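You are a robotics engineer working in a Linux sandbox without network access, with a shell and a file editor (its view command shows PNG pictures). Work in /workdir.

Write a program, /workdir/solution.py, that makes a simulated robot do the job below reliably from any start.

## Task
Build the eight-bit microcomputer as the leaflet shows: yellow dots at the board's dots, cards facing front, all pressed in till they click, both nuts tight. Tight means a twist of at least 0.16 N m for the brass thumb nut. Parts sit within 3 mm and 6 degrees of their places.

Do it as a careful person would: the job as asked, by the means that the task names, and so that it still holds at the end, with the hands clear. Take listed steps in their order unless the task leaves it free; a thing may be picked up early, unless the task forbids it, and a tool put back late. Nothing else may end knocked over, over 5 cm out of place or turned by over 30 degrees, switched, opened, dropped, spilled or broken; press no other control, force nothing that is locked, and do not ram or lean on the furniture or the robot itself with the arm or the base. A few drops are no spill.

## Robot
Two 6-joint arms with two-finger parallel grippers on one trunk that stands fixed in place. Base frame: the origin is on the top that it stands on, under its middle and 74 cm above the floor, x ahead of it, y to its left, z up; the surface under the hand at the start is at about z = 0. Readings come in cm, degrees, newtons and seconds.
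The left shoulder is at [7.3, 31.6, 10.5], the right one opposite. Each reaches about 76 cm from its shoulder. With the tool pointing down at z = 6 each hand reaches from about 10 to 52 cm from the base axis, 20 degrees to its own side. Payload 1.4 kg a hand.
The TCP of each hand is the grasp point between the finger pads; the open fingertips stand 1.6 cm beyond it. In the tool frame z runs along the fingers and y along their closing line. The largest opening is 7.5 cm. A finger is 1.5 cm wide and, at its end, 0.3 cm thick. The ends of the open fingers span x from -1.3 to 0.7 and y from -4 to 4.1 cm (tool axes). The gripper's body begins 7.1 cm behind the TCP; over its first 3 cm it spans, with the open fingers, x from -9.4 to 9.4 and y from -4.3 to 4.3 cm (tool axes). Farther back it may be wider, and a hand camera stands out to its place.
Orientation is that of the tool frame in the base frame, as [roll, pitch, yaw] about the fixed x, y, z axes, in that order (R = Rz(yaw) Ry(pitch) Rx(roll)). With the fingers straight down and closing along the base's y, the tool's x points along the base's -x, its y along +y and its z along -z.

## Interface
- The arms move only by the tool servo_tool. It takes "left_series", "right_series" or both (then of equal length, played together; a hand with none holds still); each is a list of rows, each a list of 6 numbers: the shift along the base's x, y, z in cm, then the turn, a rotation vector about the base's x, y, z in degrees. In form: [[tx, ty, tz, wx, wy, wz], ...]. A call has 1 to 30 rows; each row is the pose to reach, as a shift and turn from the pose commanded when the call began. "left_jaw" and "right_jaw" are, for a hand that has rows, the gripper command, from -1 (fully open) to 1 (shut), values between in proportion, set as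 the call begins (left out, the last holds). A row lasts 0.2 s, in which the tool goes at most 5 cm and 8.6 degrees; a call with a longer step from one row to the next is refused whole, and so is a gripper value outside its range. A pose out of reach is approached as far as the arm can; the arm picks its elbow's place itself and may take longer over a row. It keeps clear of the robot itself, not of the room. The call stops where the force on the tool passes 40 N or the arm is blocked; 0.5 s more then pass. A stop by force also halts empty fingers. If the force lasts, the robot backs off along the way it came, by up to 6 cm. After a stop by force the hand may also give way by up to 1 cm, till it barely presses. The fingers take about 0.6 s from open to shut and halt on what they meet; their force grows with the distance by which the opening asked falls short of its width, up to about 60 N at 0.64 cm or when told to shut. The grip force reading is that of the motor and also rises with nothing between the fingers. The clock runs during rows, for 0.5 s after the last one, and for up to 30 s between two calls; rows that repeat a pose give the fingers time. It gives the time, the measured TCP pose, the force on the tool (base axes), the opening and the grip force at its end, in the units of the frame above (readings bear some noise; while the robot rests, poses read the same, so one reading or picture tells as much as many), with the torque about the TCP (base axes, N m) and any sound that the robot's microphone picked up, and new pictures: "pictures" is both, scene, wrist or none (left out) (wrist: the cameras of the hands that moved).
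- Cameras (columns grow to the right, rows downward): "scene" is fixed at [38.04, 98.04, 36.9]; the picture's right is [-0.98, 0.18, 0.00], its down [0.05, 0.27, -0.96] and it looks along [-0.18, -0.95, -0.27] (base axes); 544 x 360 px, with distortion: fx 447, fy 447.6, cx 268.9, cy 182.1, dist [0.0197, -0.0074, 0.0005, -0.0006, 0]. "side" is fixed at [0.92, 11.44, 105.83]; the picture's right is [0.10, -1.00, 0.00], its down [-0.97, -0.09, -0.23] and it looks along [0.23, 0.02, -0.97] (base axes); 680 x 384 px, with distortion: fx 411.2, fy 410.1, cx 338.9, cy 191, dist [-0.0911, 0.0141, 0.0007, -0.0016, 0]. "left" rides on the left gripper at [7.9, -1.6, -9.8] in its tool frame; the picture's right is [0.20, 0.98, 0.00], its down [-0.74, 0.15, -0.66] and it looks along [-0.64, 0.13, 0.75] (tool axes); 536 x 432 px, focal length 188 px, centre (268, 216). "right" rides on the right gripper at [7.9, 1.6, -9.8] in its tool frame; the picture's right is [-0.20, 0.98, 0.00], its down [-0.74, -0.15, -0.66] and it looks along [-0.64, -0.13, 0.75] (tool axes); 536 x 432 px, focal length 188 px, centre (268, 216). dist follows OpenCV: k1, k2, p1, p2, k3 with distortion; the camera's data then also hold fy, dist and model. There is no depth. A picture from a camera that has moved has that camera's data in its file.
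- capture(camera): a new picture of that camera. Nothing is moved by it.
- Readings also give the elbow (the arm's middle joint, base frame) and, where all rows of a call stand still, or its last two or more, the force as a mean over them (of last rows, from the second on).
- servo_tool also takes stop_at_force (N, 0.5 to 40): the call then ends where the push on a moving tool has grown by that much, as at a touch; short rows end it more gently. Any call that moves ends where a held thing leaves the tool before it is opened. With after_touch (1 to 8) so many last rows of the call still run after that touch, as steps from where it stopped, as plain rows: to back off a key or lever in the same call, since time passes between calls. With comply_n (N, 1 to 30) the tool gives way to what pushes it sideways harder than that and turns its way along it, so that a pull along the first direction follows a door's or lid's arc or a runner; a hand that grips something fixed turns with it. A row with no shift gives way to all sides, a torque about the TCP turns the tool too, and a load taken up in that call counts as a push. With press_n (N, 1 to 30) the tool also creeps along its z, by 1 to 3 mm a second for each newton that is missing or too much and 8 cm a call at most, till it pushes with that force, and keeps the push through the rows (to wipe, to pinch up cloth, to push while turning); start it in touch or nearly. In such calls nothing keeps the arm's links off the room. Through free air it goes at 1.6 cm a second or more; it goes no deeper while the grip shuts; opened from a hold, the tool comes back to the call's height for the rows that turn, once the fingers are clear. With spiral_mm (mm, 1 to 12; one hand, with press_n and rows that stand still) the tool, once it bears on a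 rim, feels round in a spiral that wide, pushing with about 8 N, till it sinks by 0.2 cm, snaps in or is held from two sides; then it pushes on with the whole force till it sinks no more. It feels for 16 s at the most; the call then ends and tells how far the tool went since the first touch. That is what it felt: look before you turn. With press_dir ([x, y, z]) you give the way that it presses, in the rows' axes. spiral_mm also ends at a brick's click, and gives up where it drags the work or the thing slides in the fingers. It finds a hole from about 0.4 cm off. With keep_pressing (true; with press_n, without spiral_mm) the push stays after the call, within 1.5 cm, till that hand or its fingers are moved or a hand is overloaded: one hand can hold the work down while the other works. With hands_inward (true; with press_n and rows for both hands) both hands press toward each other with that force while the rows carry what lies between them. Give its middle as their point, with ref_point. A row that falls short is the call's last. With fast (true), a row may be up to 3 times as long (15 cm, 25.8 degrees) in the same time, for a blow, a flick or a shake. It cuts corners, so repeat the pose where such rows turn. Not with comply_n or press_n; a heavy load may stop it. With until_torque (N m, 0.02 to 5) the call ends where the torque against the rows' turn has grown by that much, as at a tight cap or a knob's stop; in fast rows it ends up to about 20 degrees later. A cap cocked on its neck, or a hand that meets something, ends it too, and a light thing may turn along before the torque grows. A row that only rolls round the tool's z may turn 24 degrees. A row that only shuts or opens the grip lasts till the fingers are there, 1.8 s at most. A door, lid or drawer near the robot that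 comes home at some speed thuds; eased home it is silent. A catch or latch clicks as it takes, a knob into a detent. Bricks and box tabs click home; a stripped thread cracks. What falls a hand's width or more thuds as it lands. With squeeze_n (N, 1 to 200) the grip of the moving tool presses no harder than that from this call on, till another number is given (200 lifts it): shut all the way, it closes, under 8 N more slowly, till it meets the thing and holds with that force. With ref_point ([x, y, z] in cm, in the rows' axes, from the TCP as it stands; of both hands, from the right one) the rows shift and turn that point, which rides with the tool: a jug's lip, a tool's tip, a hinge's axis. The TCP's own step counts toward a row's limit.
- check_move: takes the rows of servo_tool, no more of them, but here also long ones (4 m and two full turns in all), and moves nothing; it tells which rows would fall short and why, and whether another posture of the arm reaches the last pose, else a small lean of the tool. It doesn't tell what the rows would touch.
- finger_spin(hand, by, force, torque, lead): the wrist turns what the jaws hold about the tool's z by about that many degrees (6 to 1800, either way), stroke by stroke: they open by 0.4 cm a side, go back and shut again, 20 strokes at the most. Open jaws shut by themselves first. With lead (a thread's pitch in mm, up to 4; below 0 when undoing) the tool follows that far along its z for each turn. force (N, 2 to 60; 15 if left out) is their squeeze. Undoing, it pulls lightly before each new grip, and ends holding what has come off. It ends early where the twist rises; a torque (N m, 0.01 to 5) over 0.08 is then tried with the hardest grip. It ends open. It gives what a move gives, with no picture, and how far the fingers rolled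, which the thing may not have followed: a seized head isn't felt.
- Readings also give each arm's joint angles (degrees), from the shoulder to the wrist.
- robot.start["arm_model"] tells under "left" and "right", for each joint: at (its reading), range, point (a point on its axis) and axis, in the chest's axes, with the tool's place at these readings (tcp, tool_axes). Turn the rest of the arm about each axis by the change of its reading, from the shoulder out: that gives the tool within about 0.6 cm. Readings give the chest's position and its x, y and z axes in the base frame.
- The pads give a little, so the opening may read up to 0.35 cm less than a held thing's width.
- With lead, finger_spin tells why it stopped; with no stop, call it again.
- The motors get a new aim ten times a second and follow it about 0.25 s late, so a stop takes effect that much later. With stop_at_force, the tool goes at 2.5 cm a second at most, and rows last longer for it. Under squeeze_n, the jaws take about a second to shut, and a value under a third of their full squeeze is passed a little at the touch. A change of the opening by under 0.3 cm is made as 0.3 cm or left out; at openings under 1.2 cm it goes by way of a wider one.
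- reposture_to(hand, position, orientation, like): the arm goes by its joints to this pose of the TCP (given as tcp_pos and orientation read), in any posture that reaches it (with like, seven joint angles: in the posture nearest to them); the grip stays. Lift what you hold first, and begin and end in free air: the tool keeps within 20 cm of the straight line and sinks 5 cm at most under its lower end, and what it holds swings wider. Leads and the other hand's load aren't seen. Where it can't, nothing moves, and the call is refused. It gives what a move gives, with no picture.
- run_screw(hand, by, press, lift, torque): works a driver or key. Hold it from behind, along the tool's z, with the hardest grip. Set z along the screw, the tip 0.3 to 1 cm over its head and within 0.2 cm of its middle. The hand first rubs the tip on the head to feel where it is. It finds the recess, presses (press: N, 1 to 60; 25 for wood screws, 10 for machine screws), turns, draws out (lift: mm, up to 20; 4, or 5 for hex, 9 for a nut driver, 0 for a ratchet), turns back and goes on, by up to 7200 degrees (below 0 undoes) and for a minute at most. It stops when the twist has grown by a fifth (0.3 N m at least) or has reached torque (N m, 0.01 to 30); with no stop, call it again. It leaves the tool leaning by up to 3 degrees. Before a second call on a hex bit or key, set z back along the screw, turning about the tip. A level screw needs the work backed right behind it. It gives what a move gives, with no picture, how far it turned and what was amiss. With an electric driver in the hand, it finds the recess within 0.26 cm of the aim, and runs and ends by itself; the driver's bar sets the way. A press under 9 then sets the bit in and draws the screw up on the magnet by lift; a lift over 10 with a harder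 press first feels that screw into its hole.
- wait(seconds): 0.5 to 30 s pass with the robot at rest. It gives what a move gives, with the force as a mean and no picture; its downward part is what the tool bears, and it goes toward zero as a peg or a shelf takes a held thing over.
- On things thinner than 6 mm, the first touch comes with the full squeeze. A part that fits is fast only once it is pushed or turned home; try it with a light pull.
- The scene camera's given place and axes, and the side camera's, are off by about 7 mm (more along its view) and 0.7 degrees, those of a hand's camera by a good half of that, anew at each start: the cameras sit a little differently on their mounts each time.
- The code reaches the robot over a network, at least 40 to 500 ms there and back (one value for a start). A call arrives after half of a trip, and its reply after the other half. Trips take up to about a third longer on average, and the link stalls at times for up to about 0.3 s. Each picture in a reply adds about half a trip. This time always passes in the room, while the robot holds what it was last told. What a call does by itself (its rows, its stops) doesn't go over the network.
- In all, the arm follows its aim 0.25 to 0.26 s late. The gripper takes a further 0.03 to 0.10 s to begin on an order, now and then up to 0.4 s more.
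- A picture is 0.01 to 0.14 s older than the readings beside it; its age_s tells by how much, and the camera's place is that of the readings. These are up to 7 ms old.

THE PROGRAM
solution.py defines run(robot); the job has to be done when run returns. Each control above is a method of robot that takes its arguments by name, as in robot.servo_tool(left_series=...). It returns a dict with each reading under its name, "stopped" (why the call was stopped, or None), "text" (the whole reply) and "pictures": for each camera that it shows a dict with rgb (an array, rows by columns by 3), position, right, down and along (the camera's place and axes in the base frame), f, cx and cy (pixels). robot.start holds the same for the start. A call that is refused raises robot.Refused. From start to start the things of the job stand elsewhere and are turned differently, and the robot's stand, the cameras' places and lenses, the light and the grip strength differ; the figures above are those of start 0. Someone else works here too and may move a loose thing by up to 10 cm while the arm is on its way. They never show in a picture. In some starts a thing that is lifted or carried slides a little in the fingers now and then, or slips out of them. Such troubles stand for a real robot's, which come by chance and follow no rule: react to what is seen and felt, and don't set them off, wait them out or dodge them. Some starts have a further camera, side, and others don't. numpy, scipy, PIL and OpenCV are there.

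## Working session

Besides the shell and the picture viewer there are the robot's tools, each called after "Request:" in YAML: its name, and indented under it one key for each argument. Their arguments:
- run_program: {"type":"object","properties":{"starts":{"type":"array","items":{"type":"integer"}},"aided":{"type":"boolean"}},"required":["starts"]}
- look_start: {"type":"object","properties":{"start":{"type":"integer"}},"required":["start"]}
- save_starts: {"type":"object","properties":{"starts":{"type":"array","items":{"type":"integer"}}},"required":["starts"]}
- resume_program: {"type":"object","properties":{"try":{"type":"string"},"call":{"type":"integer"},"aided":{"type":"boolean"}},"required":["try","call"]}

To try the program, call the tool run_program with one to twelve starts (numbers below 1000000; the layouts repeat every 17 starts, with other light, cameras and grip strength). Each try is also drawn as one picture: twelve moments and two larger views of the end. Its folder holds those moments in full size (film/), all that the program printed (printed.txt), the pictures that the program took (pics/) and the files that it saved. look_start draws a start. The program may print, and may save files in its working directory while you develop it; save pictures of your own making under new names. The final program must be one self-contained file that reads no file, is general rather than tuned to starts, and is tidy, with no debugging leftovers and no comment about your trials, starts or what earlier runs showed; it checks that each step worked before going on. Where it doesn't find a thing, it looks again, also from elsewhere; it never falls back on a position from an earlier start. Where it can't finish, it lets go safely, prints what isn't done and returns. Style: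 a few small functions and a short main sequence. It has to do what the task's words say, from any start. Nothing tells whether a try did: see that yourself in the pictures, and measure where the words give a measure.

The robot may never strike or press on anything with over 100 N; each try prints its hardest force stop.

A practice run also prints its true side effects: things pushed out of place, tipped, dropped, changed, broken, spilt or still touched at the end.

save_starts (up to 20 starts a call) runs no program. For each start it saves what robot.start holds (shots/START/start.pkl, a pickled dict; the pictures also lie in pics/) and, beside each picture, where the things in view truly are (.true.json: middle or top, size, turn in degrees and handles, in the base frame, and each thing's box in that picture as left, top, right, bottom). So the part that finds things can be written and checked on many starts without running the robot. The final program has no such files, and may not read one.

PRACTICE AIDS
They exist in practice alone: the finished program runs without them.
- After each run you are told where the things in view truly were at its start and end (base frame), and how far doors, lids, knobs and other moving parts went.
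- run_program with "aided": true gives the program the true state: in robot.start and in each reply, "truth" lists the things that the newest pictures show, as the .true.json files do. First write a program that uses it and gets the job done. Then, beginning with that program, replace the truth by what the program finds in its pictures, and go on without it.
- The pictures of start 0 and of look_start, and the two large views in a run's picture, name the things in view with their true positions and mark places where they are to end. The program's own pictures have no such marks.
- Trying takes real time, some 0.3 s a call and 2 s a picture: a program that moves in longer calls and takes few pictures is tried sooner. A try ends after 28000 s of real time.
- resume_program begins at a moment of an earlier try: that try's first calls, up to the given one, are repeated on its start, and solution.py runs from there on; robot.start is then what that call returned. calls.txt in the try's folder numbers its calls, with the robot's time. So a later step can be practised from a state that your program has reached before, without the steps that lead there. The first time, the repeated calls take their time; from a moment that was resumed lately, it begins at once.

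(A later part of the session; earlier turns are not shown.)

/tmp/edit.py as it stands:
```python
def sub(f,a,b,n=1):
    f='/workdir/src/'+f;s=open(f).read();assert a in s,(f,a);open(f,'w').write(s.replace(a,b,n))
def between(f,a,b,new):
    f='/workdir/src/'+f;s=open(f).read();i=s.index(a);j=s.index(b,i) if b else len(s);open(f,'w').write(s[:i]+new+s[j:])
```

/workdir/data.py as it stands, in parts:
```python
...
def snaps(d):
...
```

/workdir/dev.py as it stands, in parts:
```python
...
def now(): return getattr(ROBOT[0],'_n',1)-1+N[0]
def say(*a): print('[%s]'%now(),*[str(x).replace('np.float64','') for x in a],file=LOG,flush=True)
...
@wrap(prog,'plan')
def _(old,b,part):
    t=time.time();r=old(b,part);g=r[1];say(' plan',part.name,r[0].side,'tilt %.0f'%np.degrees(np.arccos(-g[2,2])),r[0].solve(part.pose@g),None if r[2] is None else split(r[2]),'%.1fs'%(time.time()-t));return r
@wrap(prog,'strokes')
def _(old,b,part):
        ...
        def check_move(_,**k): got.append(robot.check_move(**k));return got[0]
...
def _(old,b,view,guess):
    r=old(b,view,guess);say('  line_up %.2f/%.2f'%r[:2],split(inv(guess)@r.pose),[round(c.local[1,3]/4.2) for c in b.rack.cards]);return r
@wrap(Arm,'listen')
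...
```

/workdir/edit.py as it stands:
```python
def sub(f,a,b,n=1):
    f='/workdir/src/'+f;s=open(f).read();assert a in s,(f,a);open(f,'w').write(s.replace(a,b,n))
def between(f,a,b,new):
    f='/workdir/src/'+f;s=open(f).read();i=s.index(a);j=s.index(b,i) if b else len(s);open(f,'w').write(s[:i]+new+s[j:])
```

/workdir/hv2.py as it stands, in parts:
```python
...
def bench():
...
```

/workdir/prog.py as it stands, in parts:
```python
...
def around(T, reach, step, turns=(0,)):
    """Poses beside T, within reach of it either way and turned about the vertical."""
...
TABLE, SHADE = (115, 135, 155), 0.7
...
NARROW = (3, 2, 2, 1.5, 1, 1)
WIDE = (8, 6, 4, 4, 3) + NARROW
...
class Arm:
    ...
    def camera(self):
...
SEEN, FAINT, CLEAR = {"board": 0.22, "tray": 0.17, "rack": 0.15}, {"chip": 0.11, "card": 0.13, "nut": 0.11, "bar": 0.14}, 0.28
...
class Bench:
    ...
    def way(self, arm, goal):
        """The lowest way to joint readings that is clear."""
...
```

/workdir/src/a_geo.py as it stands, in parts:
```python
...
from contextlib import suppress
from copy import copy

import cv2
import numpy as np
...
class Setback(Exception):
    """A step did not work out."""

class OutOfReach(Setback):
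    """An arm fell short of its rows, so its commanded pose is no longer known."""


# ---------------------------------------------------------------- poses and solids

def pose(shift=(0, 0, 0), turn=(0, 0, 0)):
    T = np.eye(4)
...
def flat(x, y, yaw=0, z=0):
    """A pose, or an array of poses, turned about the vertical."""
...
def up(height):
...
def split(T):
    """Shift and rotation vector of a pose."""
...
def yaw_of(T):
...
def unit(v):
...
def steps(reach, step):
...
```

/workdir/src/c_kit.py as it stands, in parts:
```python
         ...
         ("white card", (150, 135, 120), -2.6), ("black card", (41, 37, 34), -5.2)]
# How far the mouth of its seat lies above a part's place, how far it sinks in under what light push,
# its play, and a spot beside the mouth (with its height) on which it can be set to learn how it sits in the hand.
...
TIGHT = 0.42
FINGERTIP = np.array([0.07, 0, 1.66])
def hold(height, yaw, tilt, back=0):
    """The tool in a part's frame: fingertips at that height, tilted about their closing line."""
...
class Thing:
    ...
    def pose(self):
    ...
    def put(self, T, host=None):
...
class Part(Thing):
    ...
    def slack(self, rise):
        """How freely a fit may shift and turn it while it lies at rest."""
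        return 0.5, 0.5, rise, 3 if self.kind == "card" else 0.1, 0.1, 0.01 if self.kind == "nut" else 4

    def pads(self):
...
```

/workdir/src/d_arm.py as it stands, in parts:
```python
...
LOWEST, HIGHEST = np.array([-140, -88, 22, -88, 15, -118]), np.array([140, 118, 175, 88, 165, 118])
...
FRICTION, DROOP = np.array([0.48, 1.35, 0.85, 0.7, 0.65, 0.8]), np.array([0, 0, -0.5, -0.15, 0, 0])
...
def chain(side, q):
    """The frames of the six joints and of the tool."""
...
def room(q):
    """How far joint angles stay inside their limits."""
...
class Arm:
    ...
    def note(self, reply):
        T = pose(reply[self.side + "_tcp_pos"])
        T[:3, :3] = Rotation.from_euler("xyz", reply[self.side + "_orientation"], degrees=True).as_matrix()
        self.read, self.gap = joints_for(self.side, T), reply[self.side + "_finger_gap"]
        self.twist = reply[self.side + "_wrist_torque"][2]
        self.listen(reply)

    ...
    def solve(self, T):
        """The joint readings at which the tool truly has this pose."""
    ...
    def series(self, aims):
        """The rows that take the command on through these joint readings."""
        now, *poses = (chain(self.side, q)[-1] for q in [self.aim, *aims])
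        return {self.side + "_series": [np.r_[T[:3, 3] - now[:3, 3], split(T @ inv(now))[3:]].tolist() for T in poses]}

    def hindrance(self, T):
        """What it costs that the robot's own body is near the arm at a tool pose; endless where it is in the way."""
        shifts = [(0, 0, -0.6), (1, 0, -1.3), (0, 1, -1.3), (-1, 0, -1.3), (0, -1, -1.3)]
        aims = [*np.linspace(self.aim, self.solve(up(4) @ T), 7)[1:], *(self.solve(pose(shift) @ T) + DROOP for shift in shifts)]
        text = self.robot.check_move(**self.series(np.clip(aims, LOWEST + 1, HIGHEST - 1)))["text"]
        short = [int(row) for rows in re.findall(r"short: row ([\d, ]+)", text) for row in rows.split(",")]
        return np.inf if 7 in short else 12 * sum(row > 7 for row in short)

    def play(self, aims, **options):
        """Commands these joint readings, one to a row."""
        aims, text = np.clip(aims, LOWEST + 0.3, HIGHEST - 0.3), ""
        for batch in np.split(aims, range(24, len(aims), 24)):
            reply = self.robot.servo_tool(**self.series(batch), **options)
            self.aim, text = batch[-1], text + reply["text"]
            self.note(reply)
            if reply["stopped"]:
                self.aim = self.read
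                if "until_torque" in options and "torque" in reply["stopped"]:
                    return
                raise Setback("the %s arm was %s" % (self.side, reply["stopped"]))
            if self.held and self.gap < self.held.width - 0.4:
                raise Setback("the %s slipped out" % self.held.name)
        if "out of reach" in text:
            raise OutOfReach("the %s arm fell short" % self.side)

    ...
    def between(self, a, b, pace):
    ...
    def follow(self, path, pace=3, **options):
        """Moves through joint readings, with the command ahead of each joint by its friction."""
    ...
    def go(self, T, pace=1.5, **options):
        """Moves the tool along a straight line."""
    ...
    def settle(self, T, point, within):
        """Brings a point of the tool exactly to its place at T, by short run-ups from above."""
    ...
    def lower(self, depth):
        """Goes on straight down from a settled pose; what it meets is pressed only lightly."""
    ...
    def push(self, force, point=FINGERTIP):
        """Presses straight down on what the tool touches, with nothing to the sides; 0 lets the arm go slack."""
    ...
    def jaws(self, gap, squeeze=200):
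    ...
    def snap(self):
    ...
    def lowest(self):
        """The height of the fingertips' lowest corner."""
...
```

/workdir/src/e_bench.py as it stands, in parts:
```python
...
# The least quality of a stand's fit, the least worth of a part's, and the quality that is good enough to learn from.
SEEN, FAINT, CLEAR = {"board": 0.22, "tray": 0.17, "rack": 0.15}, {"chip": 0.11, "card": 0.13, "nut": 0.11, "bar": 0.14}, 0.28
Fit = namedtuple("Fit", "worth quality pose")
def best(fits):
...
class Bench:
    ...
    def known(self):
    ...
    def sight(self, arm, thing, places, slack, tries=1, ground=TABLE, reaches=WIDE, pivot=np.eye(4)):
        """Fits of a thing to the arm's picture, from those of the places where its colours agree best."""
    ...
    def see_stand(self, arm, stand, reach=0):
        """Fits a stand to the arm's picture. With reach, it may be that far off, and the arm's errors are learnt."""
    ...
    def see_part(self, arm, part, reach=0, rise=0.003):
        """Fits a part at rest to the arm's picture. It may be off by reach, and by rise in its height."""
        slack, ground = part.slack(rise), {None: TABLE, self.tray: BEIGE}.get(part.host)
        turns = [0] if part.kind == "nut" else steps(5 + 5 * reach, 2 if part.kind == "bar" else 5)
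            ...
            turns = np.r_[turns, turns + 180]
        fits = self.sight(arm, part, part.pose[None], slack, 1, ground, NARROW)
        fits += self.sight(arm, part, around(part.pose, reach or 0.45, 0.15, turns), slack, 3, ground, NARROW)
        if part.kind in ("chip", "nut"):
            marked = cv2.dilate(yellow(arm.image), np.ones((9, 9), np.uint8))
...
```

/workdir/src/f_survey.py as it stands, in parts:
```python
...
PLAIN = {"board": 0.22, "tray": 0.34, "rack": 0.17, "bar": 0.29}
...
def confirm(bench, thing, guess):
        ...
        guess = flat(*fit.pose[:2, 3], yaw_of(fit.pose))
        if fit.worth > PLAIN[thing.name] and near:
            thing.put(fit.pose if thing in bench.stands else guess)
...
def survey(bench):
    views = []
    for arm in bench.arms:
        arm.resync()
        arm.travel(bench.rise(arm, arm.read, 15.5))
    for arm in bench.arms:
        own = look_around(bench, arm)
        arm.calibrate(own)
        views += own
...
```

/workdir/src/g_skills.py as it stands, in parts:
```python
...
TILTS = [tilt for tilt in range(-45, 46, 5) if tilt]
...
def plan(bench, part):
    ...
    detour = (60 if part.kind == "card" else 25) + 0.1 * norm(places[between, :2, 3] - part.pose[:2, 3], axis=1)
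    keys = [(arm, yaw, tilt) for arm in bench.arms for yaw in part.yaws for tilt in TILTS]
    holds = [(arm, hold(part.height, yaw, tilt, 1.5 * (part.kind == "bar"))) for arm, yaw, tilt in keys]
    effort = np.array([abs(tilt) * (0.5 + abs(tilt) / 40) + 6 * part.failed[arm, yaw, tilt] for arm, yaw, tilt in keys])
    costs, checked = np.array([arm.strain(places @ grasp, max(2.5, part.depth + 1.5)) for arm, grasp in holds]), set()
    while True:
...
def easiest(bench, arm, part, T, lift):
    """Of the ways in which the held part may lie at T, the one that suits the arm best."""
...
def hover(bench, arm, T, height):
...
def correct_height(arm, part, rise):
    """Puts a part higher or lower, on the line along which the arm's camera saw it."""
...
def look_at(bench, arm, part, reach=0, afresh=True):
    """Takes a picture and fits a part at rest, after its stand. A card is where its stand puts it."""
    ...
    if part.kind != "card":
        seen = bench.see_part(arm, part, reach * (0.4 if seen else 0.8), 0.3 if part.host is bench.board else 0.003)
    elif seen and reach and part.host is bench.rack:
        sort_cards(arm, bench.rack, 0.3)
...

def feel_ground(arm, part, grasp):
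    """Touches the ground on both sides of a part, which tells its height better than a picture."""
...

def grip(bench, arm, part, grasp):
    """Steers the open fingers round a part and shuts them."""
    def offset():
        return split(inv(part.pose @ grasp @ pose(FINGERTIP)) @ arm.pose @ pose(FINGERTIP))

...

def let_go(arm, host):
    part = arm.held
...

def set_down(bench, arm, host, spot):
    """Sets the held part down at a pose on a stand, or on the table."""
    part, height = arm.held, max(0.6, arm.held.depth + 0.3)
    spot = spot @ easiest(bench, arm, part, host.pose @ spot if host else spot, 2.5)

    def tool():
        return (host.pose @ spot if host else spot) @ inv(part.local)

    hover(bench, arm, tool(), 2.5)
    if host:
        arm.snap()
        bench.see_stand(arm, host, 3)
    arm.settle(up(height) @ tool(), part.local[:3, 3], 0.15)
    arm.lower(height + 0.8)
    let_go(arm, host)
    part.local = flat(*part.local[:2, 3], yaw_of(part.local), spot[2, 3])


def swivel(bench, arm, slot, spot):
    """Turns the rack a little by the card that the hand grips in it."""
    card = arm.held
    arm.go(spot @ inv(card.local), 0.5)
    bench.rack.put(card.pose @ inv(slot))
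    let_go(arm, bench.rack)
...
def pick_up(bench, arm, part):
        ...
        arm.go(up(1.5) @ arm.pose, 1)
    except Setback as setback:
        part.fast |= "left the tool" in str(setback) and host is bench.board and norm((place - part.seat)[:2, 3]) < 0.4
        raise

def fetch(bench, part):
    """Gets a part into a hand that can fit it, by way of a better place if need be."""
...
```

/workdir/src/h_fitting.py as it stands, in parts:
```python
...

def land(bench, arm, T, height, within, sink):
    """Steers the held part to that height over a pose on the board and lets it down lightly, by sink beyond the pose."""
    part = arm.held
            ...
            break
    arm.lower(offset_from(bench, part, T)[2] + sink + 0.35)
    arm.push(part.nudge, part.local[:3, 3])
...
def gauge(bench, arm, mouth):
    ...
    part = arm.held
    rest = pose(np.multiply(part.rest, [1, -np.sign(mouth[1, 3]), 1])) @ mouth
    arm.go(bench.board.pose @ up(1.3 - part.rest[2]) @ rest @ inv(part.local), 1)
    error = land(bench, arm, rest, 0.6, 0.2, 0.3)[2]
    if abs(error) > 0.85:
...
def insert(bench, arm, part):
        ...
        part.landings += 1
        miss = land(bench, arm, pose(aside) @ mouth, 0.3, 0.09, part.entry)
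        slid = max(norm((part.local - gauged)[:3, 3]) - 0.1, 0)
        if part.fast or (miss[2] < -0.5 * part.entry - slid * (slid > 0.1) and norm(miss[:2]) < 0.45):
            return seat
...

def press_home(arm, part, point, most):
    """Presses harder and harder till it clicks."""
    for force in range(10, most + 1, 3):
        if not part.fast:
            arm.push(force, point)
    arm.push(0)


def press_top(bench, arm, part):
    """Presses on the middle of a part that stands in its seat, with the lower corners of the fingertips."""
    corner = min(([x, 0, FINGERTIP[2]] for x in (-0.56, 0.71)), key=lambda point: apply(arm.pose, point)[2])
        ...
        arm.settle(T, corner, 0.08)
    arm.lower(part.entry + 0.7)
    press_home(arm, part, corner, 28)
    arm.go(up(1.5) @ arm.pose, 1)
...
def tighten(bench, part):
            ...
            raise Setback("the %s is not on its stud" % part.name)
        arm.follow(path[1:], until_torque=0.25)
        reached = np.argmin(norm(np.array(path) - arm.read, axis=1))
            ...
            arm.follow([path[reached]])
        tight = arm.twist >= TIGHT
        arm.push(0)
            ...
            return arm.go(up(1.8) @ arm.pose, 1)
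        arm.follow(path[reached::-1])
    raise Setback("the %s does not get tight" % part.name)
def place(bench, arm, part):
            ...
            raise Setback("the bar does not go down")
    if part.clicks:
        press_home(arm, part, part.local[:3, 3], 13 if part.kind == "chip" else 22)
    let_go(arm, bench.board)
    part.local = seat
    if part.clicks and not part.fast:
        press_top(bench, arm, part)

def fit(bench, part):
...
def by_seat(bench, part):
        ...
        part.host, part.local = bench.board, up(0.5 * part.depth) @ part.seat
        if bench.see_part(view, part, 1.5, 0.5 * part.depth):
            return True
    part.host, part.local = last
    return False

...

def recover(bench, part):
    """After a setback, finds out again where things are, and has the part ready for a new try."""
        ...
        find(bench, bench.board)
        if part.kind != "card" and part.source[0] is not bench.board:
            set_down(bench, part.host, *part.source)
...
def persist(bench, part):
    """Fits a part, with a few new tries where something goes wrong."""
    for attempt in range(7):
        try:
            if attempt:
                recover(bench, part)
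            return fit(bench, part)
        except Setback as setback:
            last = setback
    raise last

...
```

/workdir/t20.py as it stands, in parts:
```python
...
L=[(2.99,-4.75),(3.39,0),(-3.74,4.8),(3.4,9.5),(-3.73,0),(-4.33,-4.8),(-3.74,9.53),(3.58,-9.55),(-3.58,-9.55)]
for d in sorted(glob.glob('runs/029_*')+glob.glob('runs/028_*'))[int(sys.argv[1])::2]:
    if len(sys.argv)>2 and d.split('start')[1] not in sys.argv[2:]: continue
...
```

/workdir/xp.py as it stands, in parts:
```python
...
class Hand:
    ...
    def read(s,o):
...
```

```bash
cd /workdir && cat > e30.py <<'E'
from edit import *
sub('a_geo.py','''class OutOfReach(Setback):
    """An arm fell short of its rows, so its commanded pose is no longer known."""
''','''class OutOfReach(Setback):
    """An arm fell short of its rows, so its commanded pose is no longer known."""


class Slip(Setback):
    """What the fingers held has left them."""
''')
# seating
between('c_kit.py','# How far the mouth','TIGHT =','''# How far the mouth of its seat lies above a part's place, how far it must sink under what light push to have entered,
# its play, and a spot beside the mouth (with its height) on which it can be set to learn how it sits in the hand.
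Seating = namedtuple("Seating", "depth entry nudge play rest")
SEATING = {"chip": Seating(0.36, 0.065, 8, 0.13, (0.5, 0, 0)), "card": Seating(0.8, 0.11, 10, 0.22, (1.2, 0, 0)),
           "bar": Seating(1.8, 0.25, 2, 0.22, (0.6, 0, 0)), "nut": Seating(0.8, 0.15, 2, 0.2, (0, 2.8, -0.8))}
''')
sub('c_kit.py','''        return 0.5, 0.5, rise, 3 if self.kind == "card" else 0.1, 0.1, 0.01 if self.kind == "nut" else 4
''','''        lean = {"card": 3, "bar": 1}.get(self.kind, 0.1)
        return 0.5, 0.5, rise, lean, 0.1, 0.01 if self.kind == "nut" else 4
''')
# arm
sub('d_arm.py','''        self.twist = reply[self.side + "_wrist_torque"][2]
''','''        self.force, self.twist = reply[self.side + "_ft_force"][2], reply[self.side + "_wrist_torque"][2]
''')
between('d_arm.py','        now, *poses = (chain','    def play(','''        now, *poses = (chain(self.side, q)[-1] for q in [self.aim, *aims])
        rows = [np.zeros(6)]
        for T in poses:
            turn = split(T @ inv(now))[3:]
            turn = min((turn, turn - 360 * unit(turn)), key=lambda way: norm(way - rows[-1][3:]))
            rows.append(np.r_[T[:3, 3] - now[:3, 3], turn])
        return {self.side + "_series": np.array(rows[1:]).tolist()}

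    def hindrance(self, T):
        """What it costs that the robot's body or a joint's end is near at a tool pose; endless where it is in the way."""
        shifts = [(0, 0, -0.6), (1, 0, -1.3), (0, 1, -1.3), (-1, 0, -1.3), (0, -1, -1.3)]
        near = [self.solve(pose(shift) @ T) + DROOP for shift in shifts]
        aims = [*np.linspace(self.aim, self.solve(up(4) @ T), 7)[1:], *near]
        text = self.robot.check_move(**self.series(np.clip(aims, LOWEST + 1, HIGHEST - 1)))["text"]
        short = [int(row) for rows in re.findall(r"short: row ([\\d, ]+)", text) for row in rows.split(",")]
        return np.inf if 7 in short else 12 * (sum(row > 7 for row in short) + np.sum(room(np.array(near)) < 2))

''')
sub('d_arm.py','''                raise Setback("the %s arm was %s" % (self.side, reply["stopped"]))
            if self.held and self.gap < self.held.width - 0.4:
                raise Setback("the %s slipped out" % self.held.name)''','''                raise (Slip if "left the tool" in reply["stopped"] else Setback)("the %s arm was %s" % (self.side, reply["stopped"]))
            if self.held and self.gap < self.held.width - 0.4:
                raise Slip("the %s slipped out" % self.held.name)''')
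sub('d_arm.py','''            if attempt:
                self.bias = np.clip(self.bias + (goal - self.read) / min(attempt, 2), -3, 3)
''','''            if attempt:
                self.bias = self.bias + np.clip((goal - self.read) / min(attempt, 2), -1.5, 1.5)
            if np.abs(self.bias).max() > 3:
                self.bias = np.zeros(6)
                raise Setback("something is in the %s arm's way" % self.side)
''')
# skills
sub('g_skills.py','''    keys = [(arm, yaw, tilt) for arm in bench.arms for yaw in part.yaws for tilt in TILTS]
    holds = [(arm, hold(part.height, yaw, tilt, 1.5 * (part.kind == "bar"))) for arm, yaw, tilt in keys]
    effort = np.array([abs(tilt) * (0.5 + abs(tilt) / 40) + 6 * part.failed[arm, yaw, tilt] for arm, yaw, tilt in keys])
''','''    keys = list(product(bench.arms, part.yaws, (1.5, 5, -4) if part.kind == "bar" else (0,), TILTS))
    holds = [(arm, hold(part.height, yaw, tilt, back)) for arm, yaw, back, tilt in keys]
    effort = np.array([abs(tilt) * (0.5 + abs(tilt) / 40) + 10 * (abs(back) > 2) + 6 * part.failed[arm, yaw, back, tilt]
                       for arm, yaw, back, tilt in keys])
''')
sub('a_geo.py','from copy import copy\n','from copy import copy\nfrom itertools import product\n')
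sub('g_skills.py','''        seen = bench.see_part(arm, part, reach * (0.4 if seen else 0.8), 0.3 if part.host is bench.board else 0.003)
''','''        doubt = 0.3 if part.host is bench.board or part.kind == "bar" and afresh else 0.003
        seen = bench.see_part(arm, part, reach * (0.4 if seen else 0.8), doubt)
''')
between('g_skills.py','def feel_ground','def let_go','''def feel_ground(arm, part):
    """Touches the ground on both sides of a part, which tells its height better than a picture."""
    arm.lower(part.top + 1)
    error = arm.lowest() - part.pose[2, 3]
    if abs(error) > (1.2 if part.host is None else 0.8):
        raise Setback("the fingers don't meet the ground beside the %s" % part.name)
    correct_height(arm, part, error)


def grip(bench, arm, part, grasp):
    """Steers the open fingers round a part and shuts them."""
    def offset():
        return split(inv(part.pose @ grasp @ pose(FINGERTIP)) @ arm.pose @ pose(FINGERTIP))

    over, grounded = part.top - part.height + 0.3, part.host in (None, bench.tray)
    arm.go(up(over + 0.9) @ part.pose @ grasp)
    look_at(bench, arm, part)
    arm.settle(up(over) @ part.pose @ grasp, FINGERTIP, 0.2)
    if grounded:
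        feel_ground(arm, part)
    for _ in range(3):
        arm.settle(part.pose @ grasp, FINGERTIP, 0.08)
        look_at(bench, arm, part, afresh=not grounded)
        if norm(offset()[:3]) < 0.15:
            break
    arm.push(0)
    arm.jaws(0, 30 if part.kind == "chip" else 60)
    if abs(arm.gap - part.width) > 0.3:
        raise Setback("the fingers missed the %s" % part.name)
    off = offset() * [1, 0, 1, 0, 1, 0]
    part.put(arm.pose @ inv(grasp @ pose(FINGERTIP) @ pose(off[:3], off[3:]) @ pose(-FINGERTIP)), arm)
    arm.held = part


''')
between('g_skills.py','def set_down','def swivel(','''def set_down(bench, arm, host, spot):
    """Sets the held part down at a pose on a stand, or on the table; a card is felt into its groove."""
    part, height = arm.held, max(0.6, arm.held.depth + 0.3)
    spot = spot @ easiest(bench, arm, part, host.pose @ spot if host else spot, 2.5)

    def place():
        return host.pose @ spot if host else spot

    hover(bench, arm, place() @ inv(part.local), 2.5)
    for aside in sorted(steps(0.3, 0.075), key=abs):
        if host:
            arm.snap()
            bench.see_stand(arm, host, 0 if aside else 3)
        arm.settle(place() @ pose([0, aside, height]) @ inv(part.local), part.local[:3, 3], 0.1)
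        arm.lower(height + 0.8)
        if part.kind != "card" or (part.pose - place())[2, 3] < 0.4:
            break
        arm.go(up(0.8) @ arm.pose, 1)
    let_go(arm, host)
    part.local = spot if part.kind == "card" else flat(*part.local[:2, 3], yaw_of(part.local), spot[2, 3])


''')
sub('g_skills.py','''    except Setback as setback:
        part.fast |= "left the tool" in str(setback) and host is bench.board and norm((place - part.seat)[:2, 3]) < 0.4
''','''    except Slip:
        part.fast |= host is bench.board and norm((place - part.seat)[:2, 3]) < 0.4
''')
sub('g_skills.py','''        grip(bench, arm, part, grasp)
        if spot''','''        grip(bench, arm, part, grasp)
        if part.fast:
            return let_go(arm, bench.board)
        if spot''')
# fitting
sub('h_fitting.py','''def land(bench, arm, T, height, within, sink):
    """Steers the held part to that height over a pose on the board and lets it down lightly, by sink beyond the pose."""''','''def land(bench, arm, T, height, within):
    """Steers the held part to that height over a pose on the board and lets it down lightly."""''')
sub('h_fitting.py','[2] + sink + 0.35)','[2] + 0.6)')
sub('h_fitting.py','''    rest = pose(np.multiply(part.rest, [1, -np.sign(mouth[1, 3]), 1])) @ mouth
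''','''    rests = [pose(np.multiply(part.rest, [side, -np.sign(mouth[1, 3]), 1])) @ mouth for side in (1, -1)]
    rest = min(rests, key=lambda T: arm.hindrance(bench.board.pose @ T @ inv(part.local)))
''')
sub('h_fitting.py','rest, 0.6, 0.2, 0.3)','rest, 0.6, 0.2)')
sub('h_fitting.py','0.3, 0.09, part.entry)','0.3, 0.09)')
sub('h_fitting.py','-0.5 * part.entry - slid','-part.entry - slid')
between('h_fitting.py','def press_home','def press_top','''def press_home(arm, part, point, most):
    """Presses harder and harder till it clicks, or the arm feels that much."""
    for force in range(10, most + 8, 3):
        arm.push(force, point)
        if part.fast or arm.force > most:
            break
    arm.push(0)


''')
sub('h_fitting.py','''    arm.lower(part.entry + 0.7)
    press_home(arm, part, corner, 28)''','''    arm.lower(0.95)
    press_home(arm, part, corner, 29)''')
sub('h_fitting.py','''    if part.clicks:
        press_home(arm, part, part.local[:3, 3], 13 if part.kind == "chip" else 22)''','''    if part.clicks and not part.fast:
        press_home(arm, part, part.local[:3, 3], 15 if part.kind == "chip" else 25)''')
between('h_fitting.py','        arm.follow(path[1:], until_torque=0.25)','        tight = arm','''        with suppress(Slip):
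            arm.follow(path[1:], until_torque=0.25)
            for q in path[np.argmin(norm(np.array(path) - arm.read, axis=1)) + 1:]:
                if arm.twist < TIGHT:
                    arm.follow([q])
''')
sub('h_fitting.py','arm.follow(path[reached::-1])','arm.follow(path[np.argmin(norm(np.array(path) - arm.read, axis=1))::-1])')
sub('h_fitting.py','''    if not part.fast:
        if part.host not in bench.arms:
            fetch(bench, part)
        place(bench, part.host, part)
    if part.kind == "nut":''','''    if not part.fast and part.host not in bench.arms:
        fetch(bench, part)
    if not part.fast:
        place(bench, part.host, part)
    part.host, part.local = bench.board, part.seat
    if part.kind == "nut":''')
sub('h_fitting.py','''        if bench.see_part(view, part, 1.5, 0.5 * part.depth):
            return True''','''        if bench.see_part(view, part, 1.5, 0.5 * part.depth):
            if part.kind == "card":
                part.local = up(0.5 * part.depth) @ part.seat
            return True''')
sub('h_fitting.py','def recover(bench, part):','def recover(bench, part, attempt):')
sub('h_fitting.py','if part.kind != "card" and part.source[0] is not bench.board:','if part.source[0] is not bench.board and (part.kind != "card" or attempt == 4):')
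sub('h_fitting.py','''    for attempt in range(7):
        try:
            if attempt:
                recover(bench, part)''','''    for arm in bench.arms:
        arm.work = part
    for attempt in range(7):
        try:
            if attempt:
                recover(bench, part, attempt)''')
sub('f_survey.py','if fit.worth > PLAIN[thing.name] and near:','if near and (fit.worth > PLAIN[thing.name] or thing is bench.board and fit.quality > CLEAR):')
E
cp -r src src_029b && python3 e30.py && ./build.sh && python3 -c "import prog" && sed -i 's/^def _(old,b,part):\n    try: return old(b,part)\n    except Setback as e: say(.SETBACK in/XX/' dev.py && python3 - <<'E'
s=open('/workdir/dev.py').read()
s=s.replace('''def _(old,b,part):
    try: return old(b,part)
    except Setback as e: say('SETBACK in recover',e);raise''','''def _(old,b,part,*a):
    try: return old(b,part,*a)
    except Setback as e: say('SETBACK in recover',e);raise''')
open('/workdir/dev.py','w').write(s)
E
cat t15.py; cat data.py
```

```text
# replay see_stand at call n from the bench state file; prints all fits
import sys
from hv2 import *
import dev,prog
run,state,n,name=sys.argv[1],sys.argv[2],int(sys.argv[3]),sys.argv[4]
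b0=dev.load(run+'/'+state);b=bench();b.learn=lambda *a:None
new={t.name:t for t in b.stands+b.parts}
for t in b0.stands+b0.parts: new[t.name].local=t.local;new[t.name].host=new.get(getattr(t.host,'name',None))
D,S=snaps('runs/'+run);last={s['side']:s for s in S};S={s['n']:s for s in S};a=arm(S[n],last);st=getattr(b,name)
ALL=[];P=st.pose;old=Bench.sight
def spy(*x,**k):
    r=old(*x,**k)
    for f in r: print('w %.2f q %.2f'%f[:2],split(inv(P)@f.pose))
    ALL.extend(r);print();return r
Bench.sight=spy
ims=[dev.draw(a.image,a.hidden(),b.scene(st,st.pose),inv(a.camera)@st.pose,2)]
print(b.see_stand(a,st,3))
W=max(ALL,key=lambda f:f.worth).pose;ims=[dev.draw(a.image,a.hidden(),b.scene(st,W),inv(a.camera)@W,2)]
cv2.imwrite('/tmp/m.png',np.vstack(ims))
import pickle,glob,os,numpy as np,cv2
from prog import *
np.set_printoptions(precision=2,suppress=True,linewidth=200)
def image(f): return cv2.imread(f)[...,::-1].astype(np.float32)
def snaps(d):
    D=pickle.load(open(d+'/data.pkl','rb'));S=D['snaps'] or []
    F=sorted((f for f in glob.glob(d+'/pics/*.png') if '/000_' not in f),key=lambda f:int(f.split('/')[-1].split('_')[0]))[-len(S):]
    for s,f in zip(S,F): s['file']=f
    return D,S
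def arm_of(run,s):
    a=Arm.__new__(Arm);a.side,a.read,a.gap,a.mount,a.errors,a.held=s['side'],s['read'],s['gap'],s['mount'],s['errors'].copy(),None;a.n=s['n'];a.truth=s['truth']
    a.image=image(s['file']);return a
PARTS={p.name:p for p in make_parts()}
def fits(pattern,name):
    for d in sorted(glob.glob('/workdir/runs/'+pattern)):
        if not os.path.exists(d+'/data.pkl'): continue
        D,S=snaps(d);run=d.split('/')[-1];S={s['n']:s for s in S}
        last={}
        for s in S.values(): last[s['side']]=s['mount']
        for f in D['fits'] or []:
            if name in f['name'] and f['n'] in S:
                s=dict(S[f['n']],mount=last[f['side']]);a=arm_of(run,s)
                hidden=a.hidden(moved(PARTS[s['held'][0]].solids,s['held'][1]) if s['held'] and f['name']!=s['held'][0] else [])
                yield dict(f,run=run,arm=a,image=a.image,hidden=hidden,held=s['held'])
def ortho(image,T,z,x0,x1,y0,y1,res):
    X,Y=np.meshgrid(np.arange(x0,x1,1/res),np.arange(y1,y0,-1/res));P=apply(T,np.stack([X,Y,0*X+z],-1));uv=pixels(P).astype(np.float32)
    return cv2.remap(image,uv,None,cv2.INTER_CUBIC),uv,P
```

```bash
cd /workdir && cat hv2.py | head -30; cat > t21.py <<'E'
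import sys,glob
from hv2 import *
import dev,prog
ims=[]
for d in sorted(glob.glob('runs/029_*')+glob.glob('runs/028_*')):
    if not os.path.exists(d+'/data.pkl'): continue
    D,S=snaps(d);last={s['side']:s for s in S};S={s['n']:s for s in S}
    for f in D['fits'] or []:
        if f['name']!='bar' or f['kind']!='part' or f['host'] or (f['w']>float(sys.argv[1])): continue
        b=bench();a=arm(S[f['n']],last);bar=b.parts[12];out=[]
        P=a.camera@f['T']
        for rise,lean,reaches in ((.003,.1,NARROW),(.3,1,NARROW),(.6,1.5,NARROW),(.6,1.5,WIDE)):
            bar.put(P);sl=(.5,.5,rise,lean,.1,4)
            fits=b.sight(a,bar,P[None],sl,1,TABLE,reaches)+b.sight(a,bar,around(P,2.4,.15,steps(17,2)),sl,3,TABLE,reaches)
            g=prog.best(fits);out.append('%.2f/%.2f %s'%(g.worth,g.quality,np.round(split(inv(P)@g.pose)[:4],1)))
        print(d[5:],f['n'],'%.2f/%.2f'%(f['w'],f['q']),' | '.join(out),flush=True)
E
OMP_NUM_THREADS=1 timeout 550 python3 t21.py 0.24
```

```text
# replays see_held over the logged holding episodes; arg: slide put in at the 3rd picture
import sys
from data import *
import prog
from dev import true_rel
for k in('see_held','sight','see_stand','see_part'): pass
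import importlib;importlib.reload(prog)
from prog import *
def bench():
    b=Bench.__new__(Bench);b.board,b.tray,b.parts=make_board(),make_tray(),make_parts();b.rack=Rack([p for p in b.parts if p.kind=='card']);b.stands=[b.board,b.tray,b.rack];return b
def arm(s,last):
    a=Arm.__new__(Arm);a.side,a.read,a.gap,a.mount,a.errors,a.held=s['side'],s['read'],s['gap'],last[s['side']]['mount'],s['errors'].copy(),None
    a.image=image(s['file'])*last[s['side']]['gain'];return a
def episodes(pat):
    for d in sorted(glob.glob('/workdir/runs/'+pat)):
        D,S=snaps(d);last={s['side']:s for s in S};F={}
        for f in D['fits']: F.setdefault(f['n'],{})[f['kind']]=f
        ep=[]
        for s in S+[dict(held=None)]:
            if s['held'] and 'held' in F.get(s['n'],{}): ep.append((s,F[s['n']]))
            elif ep and not s['held']: yield d[-11:],ep,last;ep=[]
if __name__=='__main__':
    kinds,slide=sys.argv[2].split(','),float(sys.argv[3]);b=bench();P={p.name:p for p in b.parts};E={}
    for d,ep,last in episodes(sys.argv[1]):
        part=P[ep[0][0]['held'][0]]
        if part.kind not in kinds and part.name not in kinds: continue
        local=ep[0][0]['held'][1];row=[]
        for k,(s,f) in enumerate(ep[:7]):
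            a=arm(s,last)
            for p in b.parts: p.host=p.local=None
028_start73 730 0.23/0.42 0.23/0.34 [ 0.  -0.4 -0.  -0. ] | 0.26/0.43 [ 0.  -0.4 -0.2  0.2] | 0.25/0.43 [ 0.  -0.4 -0.2  0.2] | 0.27/0.46 [ 0.1 -0.3 -0.4 -1.3]
028_start82 1089 0.23/0.34 0.24/0.37 [-0.   0.4  0.  -0. ] | 0.25/0.41 [-0.   0.4 -0.  -1.3] | 0.25/0.42 [-0.   0.4  0.  -2.1] | 0.28/0.47 [ 0.1  0.4  0.4 -1.6]
028_start82 1094 0.22/0.31 0.23/0.33 [ 0.  0. -0. -0.] | 0.22/0.34 [-0.  -0.  -0.2 -0.2] | 0.22/0.34 [-0.  -0.  -0.3 -0.2] | 0.22/0.34 [-0.  -0.  -0.3 -0.3]
029_start88 771 0.24/0.36 0.24/0.36 [ 0.  0. -0.  0.] | 0.24/0.42 [ 0.  -0.  -0.1 -0.1] | 0.24/0.42 [ 0.  -0.  -0.1 -0.1] | 0.23/0.53 [ 0.  -0.1 -0.2 -2.5]
029_start88 776 0.22/0.37 0.22/0.37 [ 0. -0. -0. -0.] | 0.24/0.42 [ 0.1 -0.1 -0.4 -0.6] | 0.24/0.41 [ 0.1 -0.1 -0.4 -0.7] | 0.24/0.42 [ 0.1 -0.1 -0.4 -0.7]
029_start88 779 0.22/0.38 0.22/0.38 [-0. -0. -0. -0.] | 0.24/0.42 [ 0.1 -0.1 -0.4 -0.9] | 0.24/0.42 [ 0.1 -0.1 -0.4 -1.1] | 0.24/0.42 [ 0.1 -0.1 -0.4 -1. ]
029_start89 953 0.22/0.32 0.22/0.32 [-0.  0. -0.  0.] | 0.28/0.36 [-0.  -0.  -0.3  0.5] | 0.28/0.36 [-0.  -0.  -0.3  0.5] | 0.21/0.38 [-0.   0.1 -0.2  1.1]
029_start89 959 0.21/0.34 0.21/0.34 [-0.  0. -0.  0.] | 0.21/0.36 [-0.   0.1 -0.2  0.8] | 0.22/0.38 [-0.   0.1 -0.2  1.1] | 0.22/0.38 [-0.   0.1 -0.2  1.1]
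029_start93 716 0.19/0.31 0.19/0.31 [-0. -0. -0. -0.] | 0.24/0.36 [-0.  -0.  -0.3  0.6] | 0.24/0.36 [-0.  -0.  -0.3  0.8] | 0.24/0.36 [-0.  -0.  -0.3  0.7]
029_start93 722 0.21/0.36 0.21/0.36 [-0.  0. -0.  0.] | 0.22/0.42 [-0.   0.  -0.2 -0.1] | 0.22/0.42 [-0.   0.  -0.2 -0.5] | 0.22/0.42 [-0.   0.  -0.2 -0.5]
029_start93 725 0.20/0.36 0.20/0.36 [-0.  0. -0.  0.] | 0.21/0.41 [-0.   0.  -0.1  0.1] | 0.21/0.41 [-0.   0.  -0.1  0.1] | 0.21/0.41 [-0.   0.  -0.1  0.1]
029_start94 741 0.21/0.36 0.21/0.40 [ 0. -0.  0.  0.] | 0.22/0.42 [ 0.  -0.   0.4  0.7] | 0.22/0.43 [ 0.  -0.   0.4  0.7] | 0.32/0.44 [ 0.1 -0.   0.6  0.7]
029_start95 813 0.20/0.27 0.20/0.28 [ 0.  0. -0. -0.] | 0.30/0.31 [ 0.  -0.4 -0.2  0.2] | 0.31/0.30 [ 0.  -0.4 -0.2  0.2] | 0.32/0.54 [ 0.1 -0.6 -0.4 -0.5]
029_start95 817 0.22/0.37 0.22/0.37 [-0.  0.  0. -0.] | 0.25/0.46 [ 0.  -0.  -0.1  0.7] | 0.25/0.48 [ 0.   0.  -0.2  0.9] | 0.25/0.48 [ 0.   0.  -0.2  0.9]
029_start95 819 0.23/0.36 0.25/0.42 [ 0.  -0.1 -0.  -0. ] | 0.26/0.42 [ 0.  -0.1 -0.1  0.2] | 0.26/0.41 [ 0.  -0.1 -0.1  0.3] | 0.24/0.40 [ 0.1 -0.  -0.3 -0.3]
029_start97 905 0.16/0.35 0.16/0.35 [-0.  0. -0.  0.] | 0.19/0.55 [ 0.  -0.   1.2  0. ] | 0.21/0.43 [ 0.  -0.3  1.3  0.1] | 0.30/0.58 [ 0.1 -0.   1.3  0.7]
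029_start97 907 0.15/0.26 0.14/0.27 [ 0.  0. -0.  0.] | 0.15/0.32 [ 0.1 -0.4  1.2 -0.9] | 0.15/0.35 [ 0.1 -0.4  1.3 -0.3] | 0.19/0.42 [ 0.1 -0.2  1.2  1.8]
029_start97 936 0.16/0.32 0.16/0.32 [-0.  0.  0. -0.] | 0.20/0.57 [ 0.  -0.   1.1  0.2] | 0.19/0.55 [ 0.  -0.   1.2 -0.1] | 0.22/0.59 [ 0.1 -0.   1.3  0.9]
029_start97 938 0.13/0.23 0.13/0.23 [-0.2  0.  -0.   0. ] | 0.18/0.53 [-0.2  0.1  0.9  0.1] | 0.18/0.53 [-0.2  0.1  0.9  0.1] | 0.23/0.46 [-0.1  0.1  1.1  1.4]
029_start97 958 0.16/0.35 0.16/0.35 [-0. -0.  0. -0.] | 0.21/0.45 [ 0.  -0.2  1.2  0.3] | 0.26/0.46 [ 0.  -0.3  1.2  0.1] | 0.21/0.60 [ 0.1 -0.   1.3  0.8]
029_start97 960 0.13/0.26 0.12/0.25 [-0.2  0.1 -0.   0. ] | 0.14/0.33 [-0.1 -0.3  1.2 -0.7] | 0.14/0.35 [-0.1 -0.3  1.2 -0.9] | 0.20/0.45 [-0.1  0.2  1.1  1.3]
029_start97 981 0.18/0.41 0.19/0.42 [-0. -0. -0. -0.] | 0.21/0.49 [-0.  -0.1 -0.  -1.1] | 0.21/0.43 [ 0.  -0.1  0.1 -2.1] | 0.22/0.33 [ 0.   0.2  0.1 -3. ]
029_start97 983 0.15/0.36 0.15/0.37 [-0.  0.  0.  0.] | 0.18/0.40 [ 0.   0.   0.1 -0.5] | 0.19/0.40 [ 0.   0.   0.1 -0.7] | 0.16/0.36 [ 0.   0.   0.2 -1.4]
029_start97 993 0.17/0.37 0.17/0.37 [ 0. -0. -0. -0.] | 0.20/0.47 [-0.  -0.3 -0.1 -1.2] | 0.20/0.48 [-0.  -0.3 -0.1 -1.3] | 0.20/0.48 [-0.  -0.3 -0.1 -1.3]
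029_start97 997 0.13/0.35 0.13/0.35 [-0. -0. -0. -0.] | 0.16/0.46 [-0.1 -0.3 -0.1 -1.2] | 0.16/0.47 [-0.1 -0.3 -0.1 -1.3] | 0.16/0.47 [-0.1 -0.3 -0.1 -1.3]
029_start97 1021 0.17/0.40 0.17/0.40 [-0. -0. -0. -0.] | 0.19/0.47 [-0.  -0.1 -0.1 -0.6] | 0.20/0.48 [-0.  -0.1 -0.1 -0.8] | 0.20/0.42 [ 0.  -0.1  0.1 -2. ]
029_start97 1023 0.16/0.41 0.16/0.41 [-0. -0.  0. -0.] | 0.17/0.43 [ 0.   0.   0.1 -0.5] | 0.17/0.43 [ 0.   0.   0.1 -0.5] | 0.17/0.38 [ 0.  -0.   0.2 -1.4]
029_start97 1030 0.14/0.21 0.14/0.21 [ 0.3 -0.6 -0.  -0. ] | 0.13/0.21 [ 0.3 -0.7 -0.1 -0.2] | 0.13/0.22 [ 0.3 -0.7 -0.1 -0.4] | 0.18/0.53 [ 0.6 -0.8 -0.1 -1.4]
029_start97 1057 0.18/0.42 0.18/0.42 [-0. -0. -0. -0.] | 0.20/0.45 [-0.  -0.1 -0.1 -0.5] | 0.20/0.46 [-0.  -0.1 -0.1 -0.6] | 0.20/0.42 [ 0.  -0.1  0.1 -1.9]
029_start97 1059 0.15/0.42 0.15/0.42 [-0. -0.  0. -0.] | 0.15/0.44 [ 0.   0.   0.1 -0.5] | 0.17/0.44 [ 0.1  0.   0.2 -0.8] | 0.18/0.37 [ 0.1 -0.6  0.2 -1.4]
029_start97 1070 0.17/0.37 0.17/0.37 [-0. -0. -0. -0.] | 0.19/0.50 [-0.  -0.3 -0.1 -1.3] | 0.20/0.51 [-0.  -0.3 -0.1 -1.4] | 0.20/0.51 [-0.  -0.3 -0.1 -1.4]
029_start97 1073 0.14/0.35 0.14/0.35 [ 0. -0. -0. -0.] | 0.17/0.45 [ 0.  -0.2 -0.1 -1.2] | 0.17/0.45 [ 0.  -0.2 -0.1 -1.3] | 0.17/0.45 [ 0.  -0.2 -0.1 -1.3]
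029_start98 658 0.00/0.00 0.01/0.00 [ 2.4  1.   0.  -0. ] | 0.01/0.00 [ 2.4  1.1 -0.   0. ] | 0.01/0.00 [ 2.4  1.1 -0.   0. ] | 0.01/0.00 [ 2.1  1.  -0.   0. ]
029_start98 679 0.22/0.37 0.22/0.37 [-0. -0.  0. -0.] | 0.25/0.45 [ 0.  -0.   0.1 -0.5] | 0.25/0.45 [ 0.  -0.   0.1 -0.5] | 0.25/0.45 [ 0.  -0.   0.1 -0.5]
029_start98 684 0.22/0.33 0.23/0.33 [-0.  0. -0.  0.] | 0.24/0.42 [-0.1 -0.1 -0.3 -0.2] | 0.24/0.42 [-0.1 -0.1 -0.3 -0.2] | 0.24/0.42 [-0.1 -0.1 -0.3 -0.2]
029_start98 689 0.21/0.31 0.21/0.31 [-0.  0. -0.  0.] | 0.24/0.42 [-0.1 -0.1 -0.3 -0.2] | 0.24/0.42 [-0.1 -0.1 -0.4 -0.2] | 0.24/0.42 [-0.1 -0.1 -0.4 -0.2]
```

```bash
cd /workdir && cat > e31.py <<'E'
from edit import *
sub('g_skills.py','''        doubt = 0.3 if part.host is bench.board or part.kind == "bar" and afresh else 0.003
''','''        doubt = 0.5 if part.kind == "bar" and afresh else 0.3 if part.host is bench.board else 0.003
''')
sub('e_bench.py','''        fits = self.sight(arm, part, part.pose[None], slack, 1, ground, NARROW)
        fits += self.sight(arm, part, around(part.pose, reach or 0.45, 0.15, turns), slack, 3, ground, NARROW)
''','''        reaches = WIDE if reach and part.kind == "bar" else NARROW
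        fits = self.sight(arm, part, part.pose[None], slack, 1, ground, reaches)
        fits += self.sight(arm, part, around(part.pose, reach or 0.45, 0.15, turns), slack, 3, ground, reaches)
''')
sub('e_bench.py','"bar": 0.14}','"bar": 0.12}')
E
python3 e31.py && ./build.sh && cat ev.py | head -30; sed -i 's/^Arm.can_reach=.*/Arm.hindrance=lambda s,T:(ASK.append(1),0 if np.min(norm(apply(T,HAND)[:,:2]-SHOULDERS[s.side][:2],axis=1))>6.5 else np.inf)[1]/' plantest.py; OMP_NUM_THREADS=1 timeout 500 python3 plantest.py 12 7 3
```

```text
import os;os.chdir('/tmp')
import sys;sys.path.insert(0,'/workdir')
import dev,prog,time,data
from dev import *
from data import snaps,arm_of,image,fits as old_fits,PARTS
import glob
class R:
    start={s+k:v for s,y in(('left',30),('right',-30)) for k,v in(('_tcp_pos',[35,y,12]),('_orientation',[180,0,180]),('_finger_gap',7.5),('_wrist_torque',[0,0,0]),('_ft_force',[0,0,0]),('_finger_force',0))}|dict(text='',time=0,stopped=None)
def gain(ims):
    p=np.array(ims)[:,:262:3,::3].reshape(-1,3)+20;r=p[:,2]/p[:,0]
    return np.float32(TABLE/(np.median(p[r>np.percentile(r,75)],0)-20))
def session(d):
    D,S=snaps(d);b=Bench(R());BENCH[0]=b;t=Bench(R());cheat(t,int(d.split('start')[1])%17)
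    G={s:gain([image(x['file']) for x in S[:8] if x['side']==s]) for s in('left','right')}
    M={s['side']:s['mount'] for s in S};V=[]
    for s in S[:12 if '023_' in d else 8]:
        a=arm_of(d,s);a.mount=M[a.side];a.errors=b.arms[a.side=='right'].errors;a.image=a.image*G[a.side];V.append(a)
    return b,t,V
def sessions(p='02[345]_*'): return sorted(glob.glob('/workdir/runs/'+p))
12 r5 r5 r5 r20>r5 r5 r5 r15 | l15 l10 l10 l5 l5 | r15 r25(l25:138) r5(r0:222) 8s 54
7 l5 l5 l5 l5 l5 l15 l5 | l5[21]>l5 l10 l5 l5 l5 | l5 l5(l5:222) l5(l0:222) 8s 58
3 r25 r10 r20 r5 r10 r5 r5 | l5 l5 l5 l5 l5 | l5 r20(l0:222) r5(r0:222) 8s 46
```

```bash
cd /workdir && cp prog.py prog_030.py
```

```text
(no output)
```

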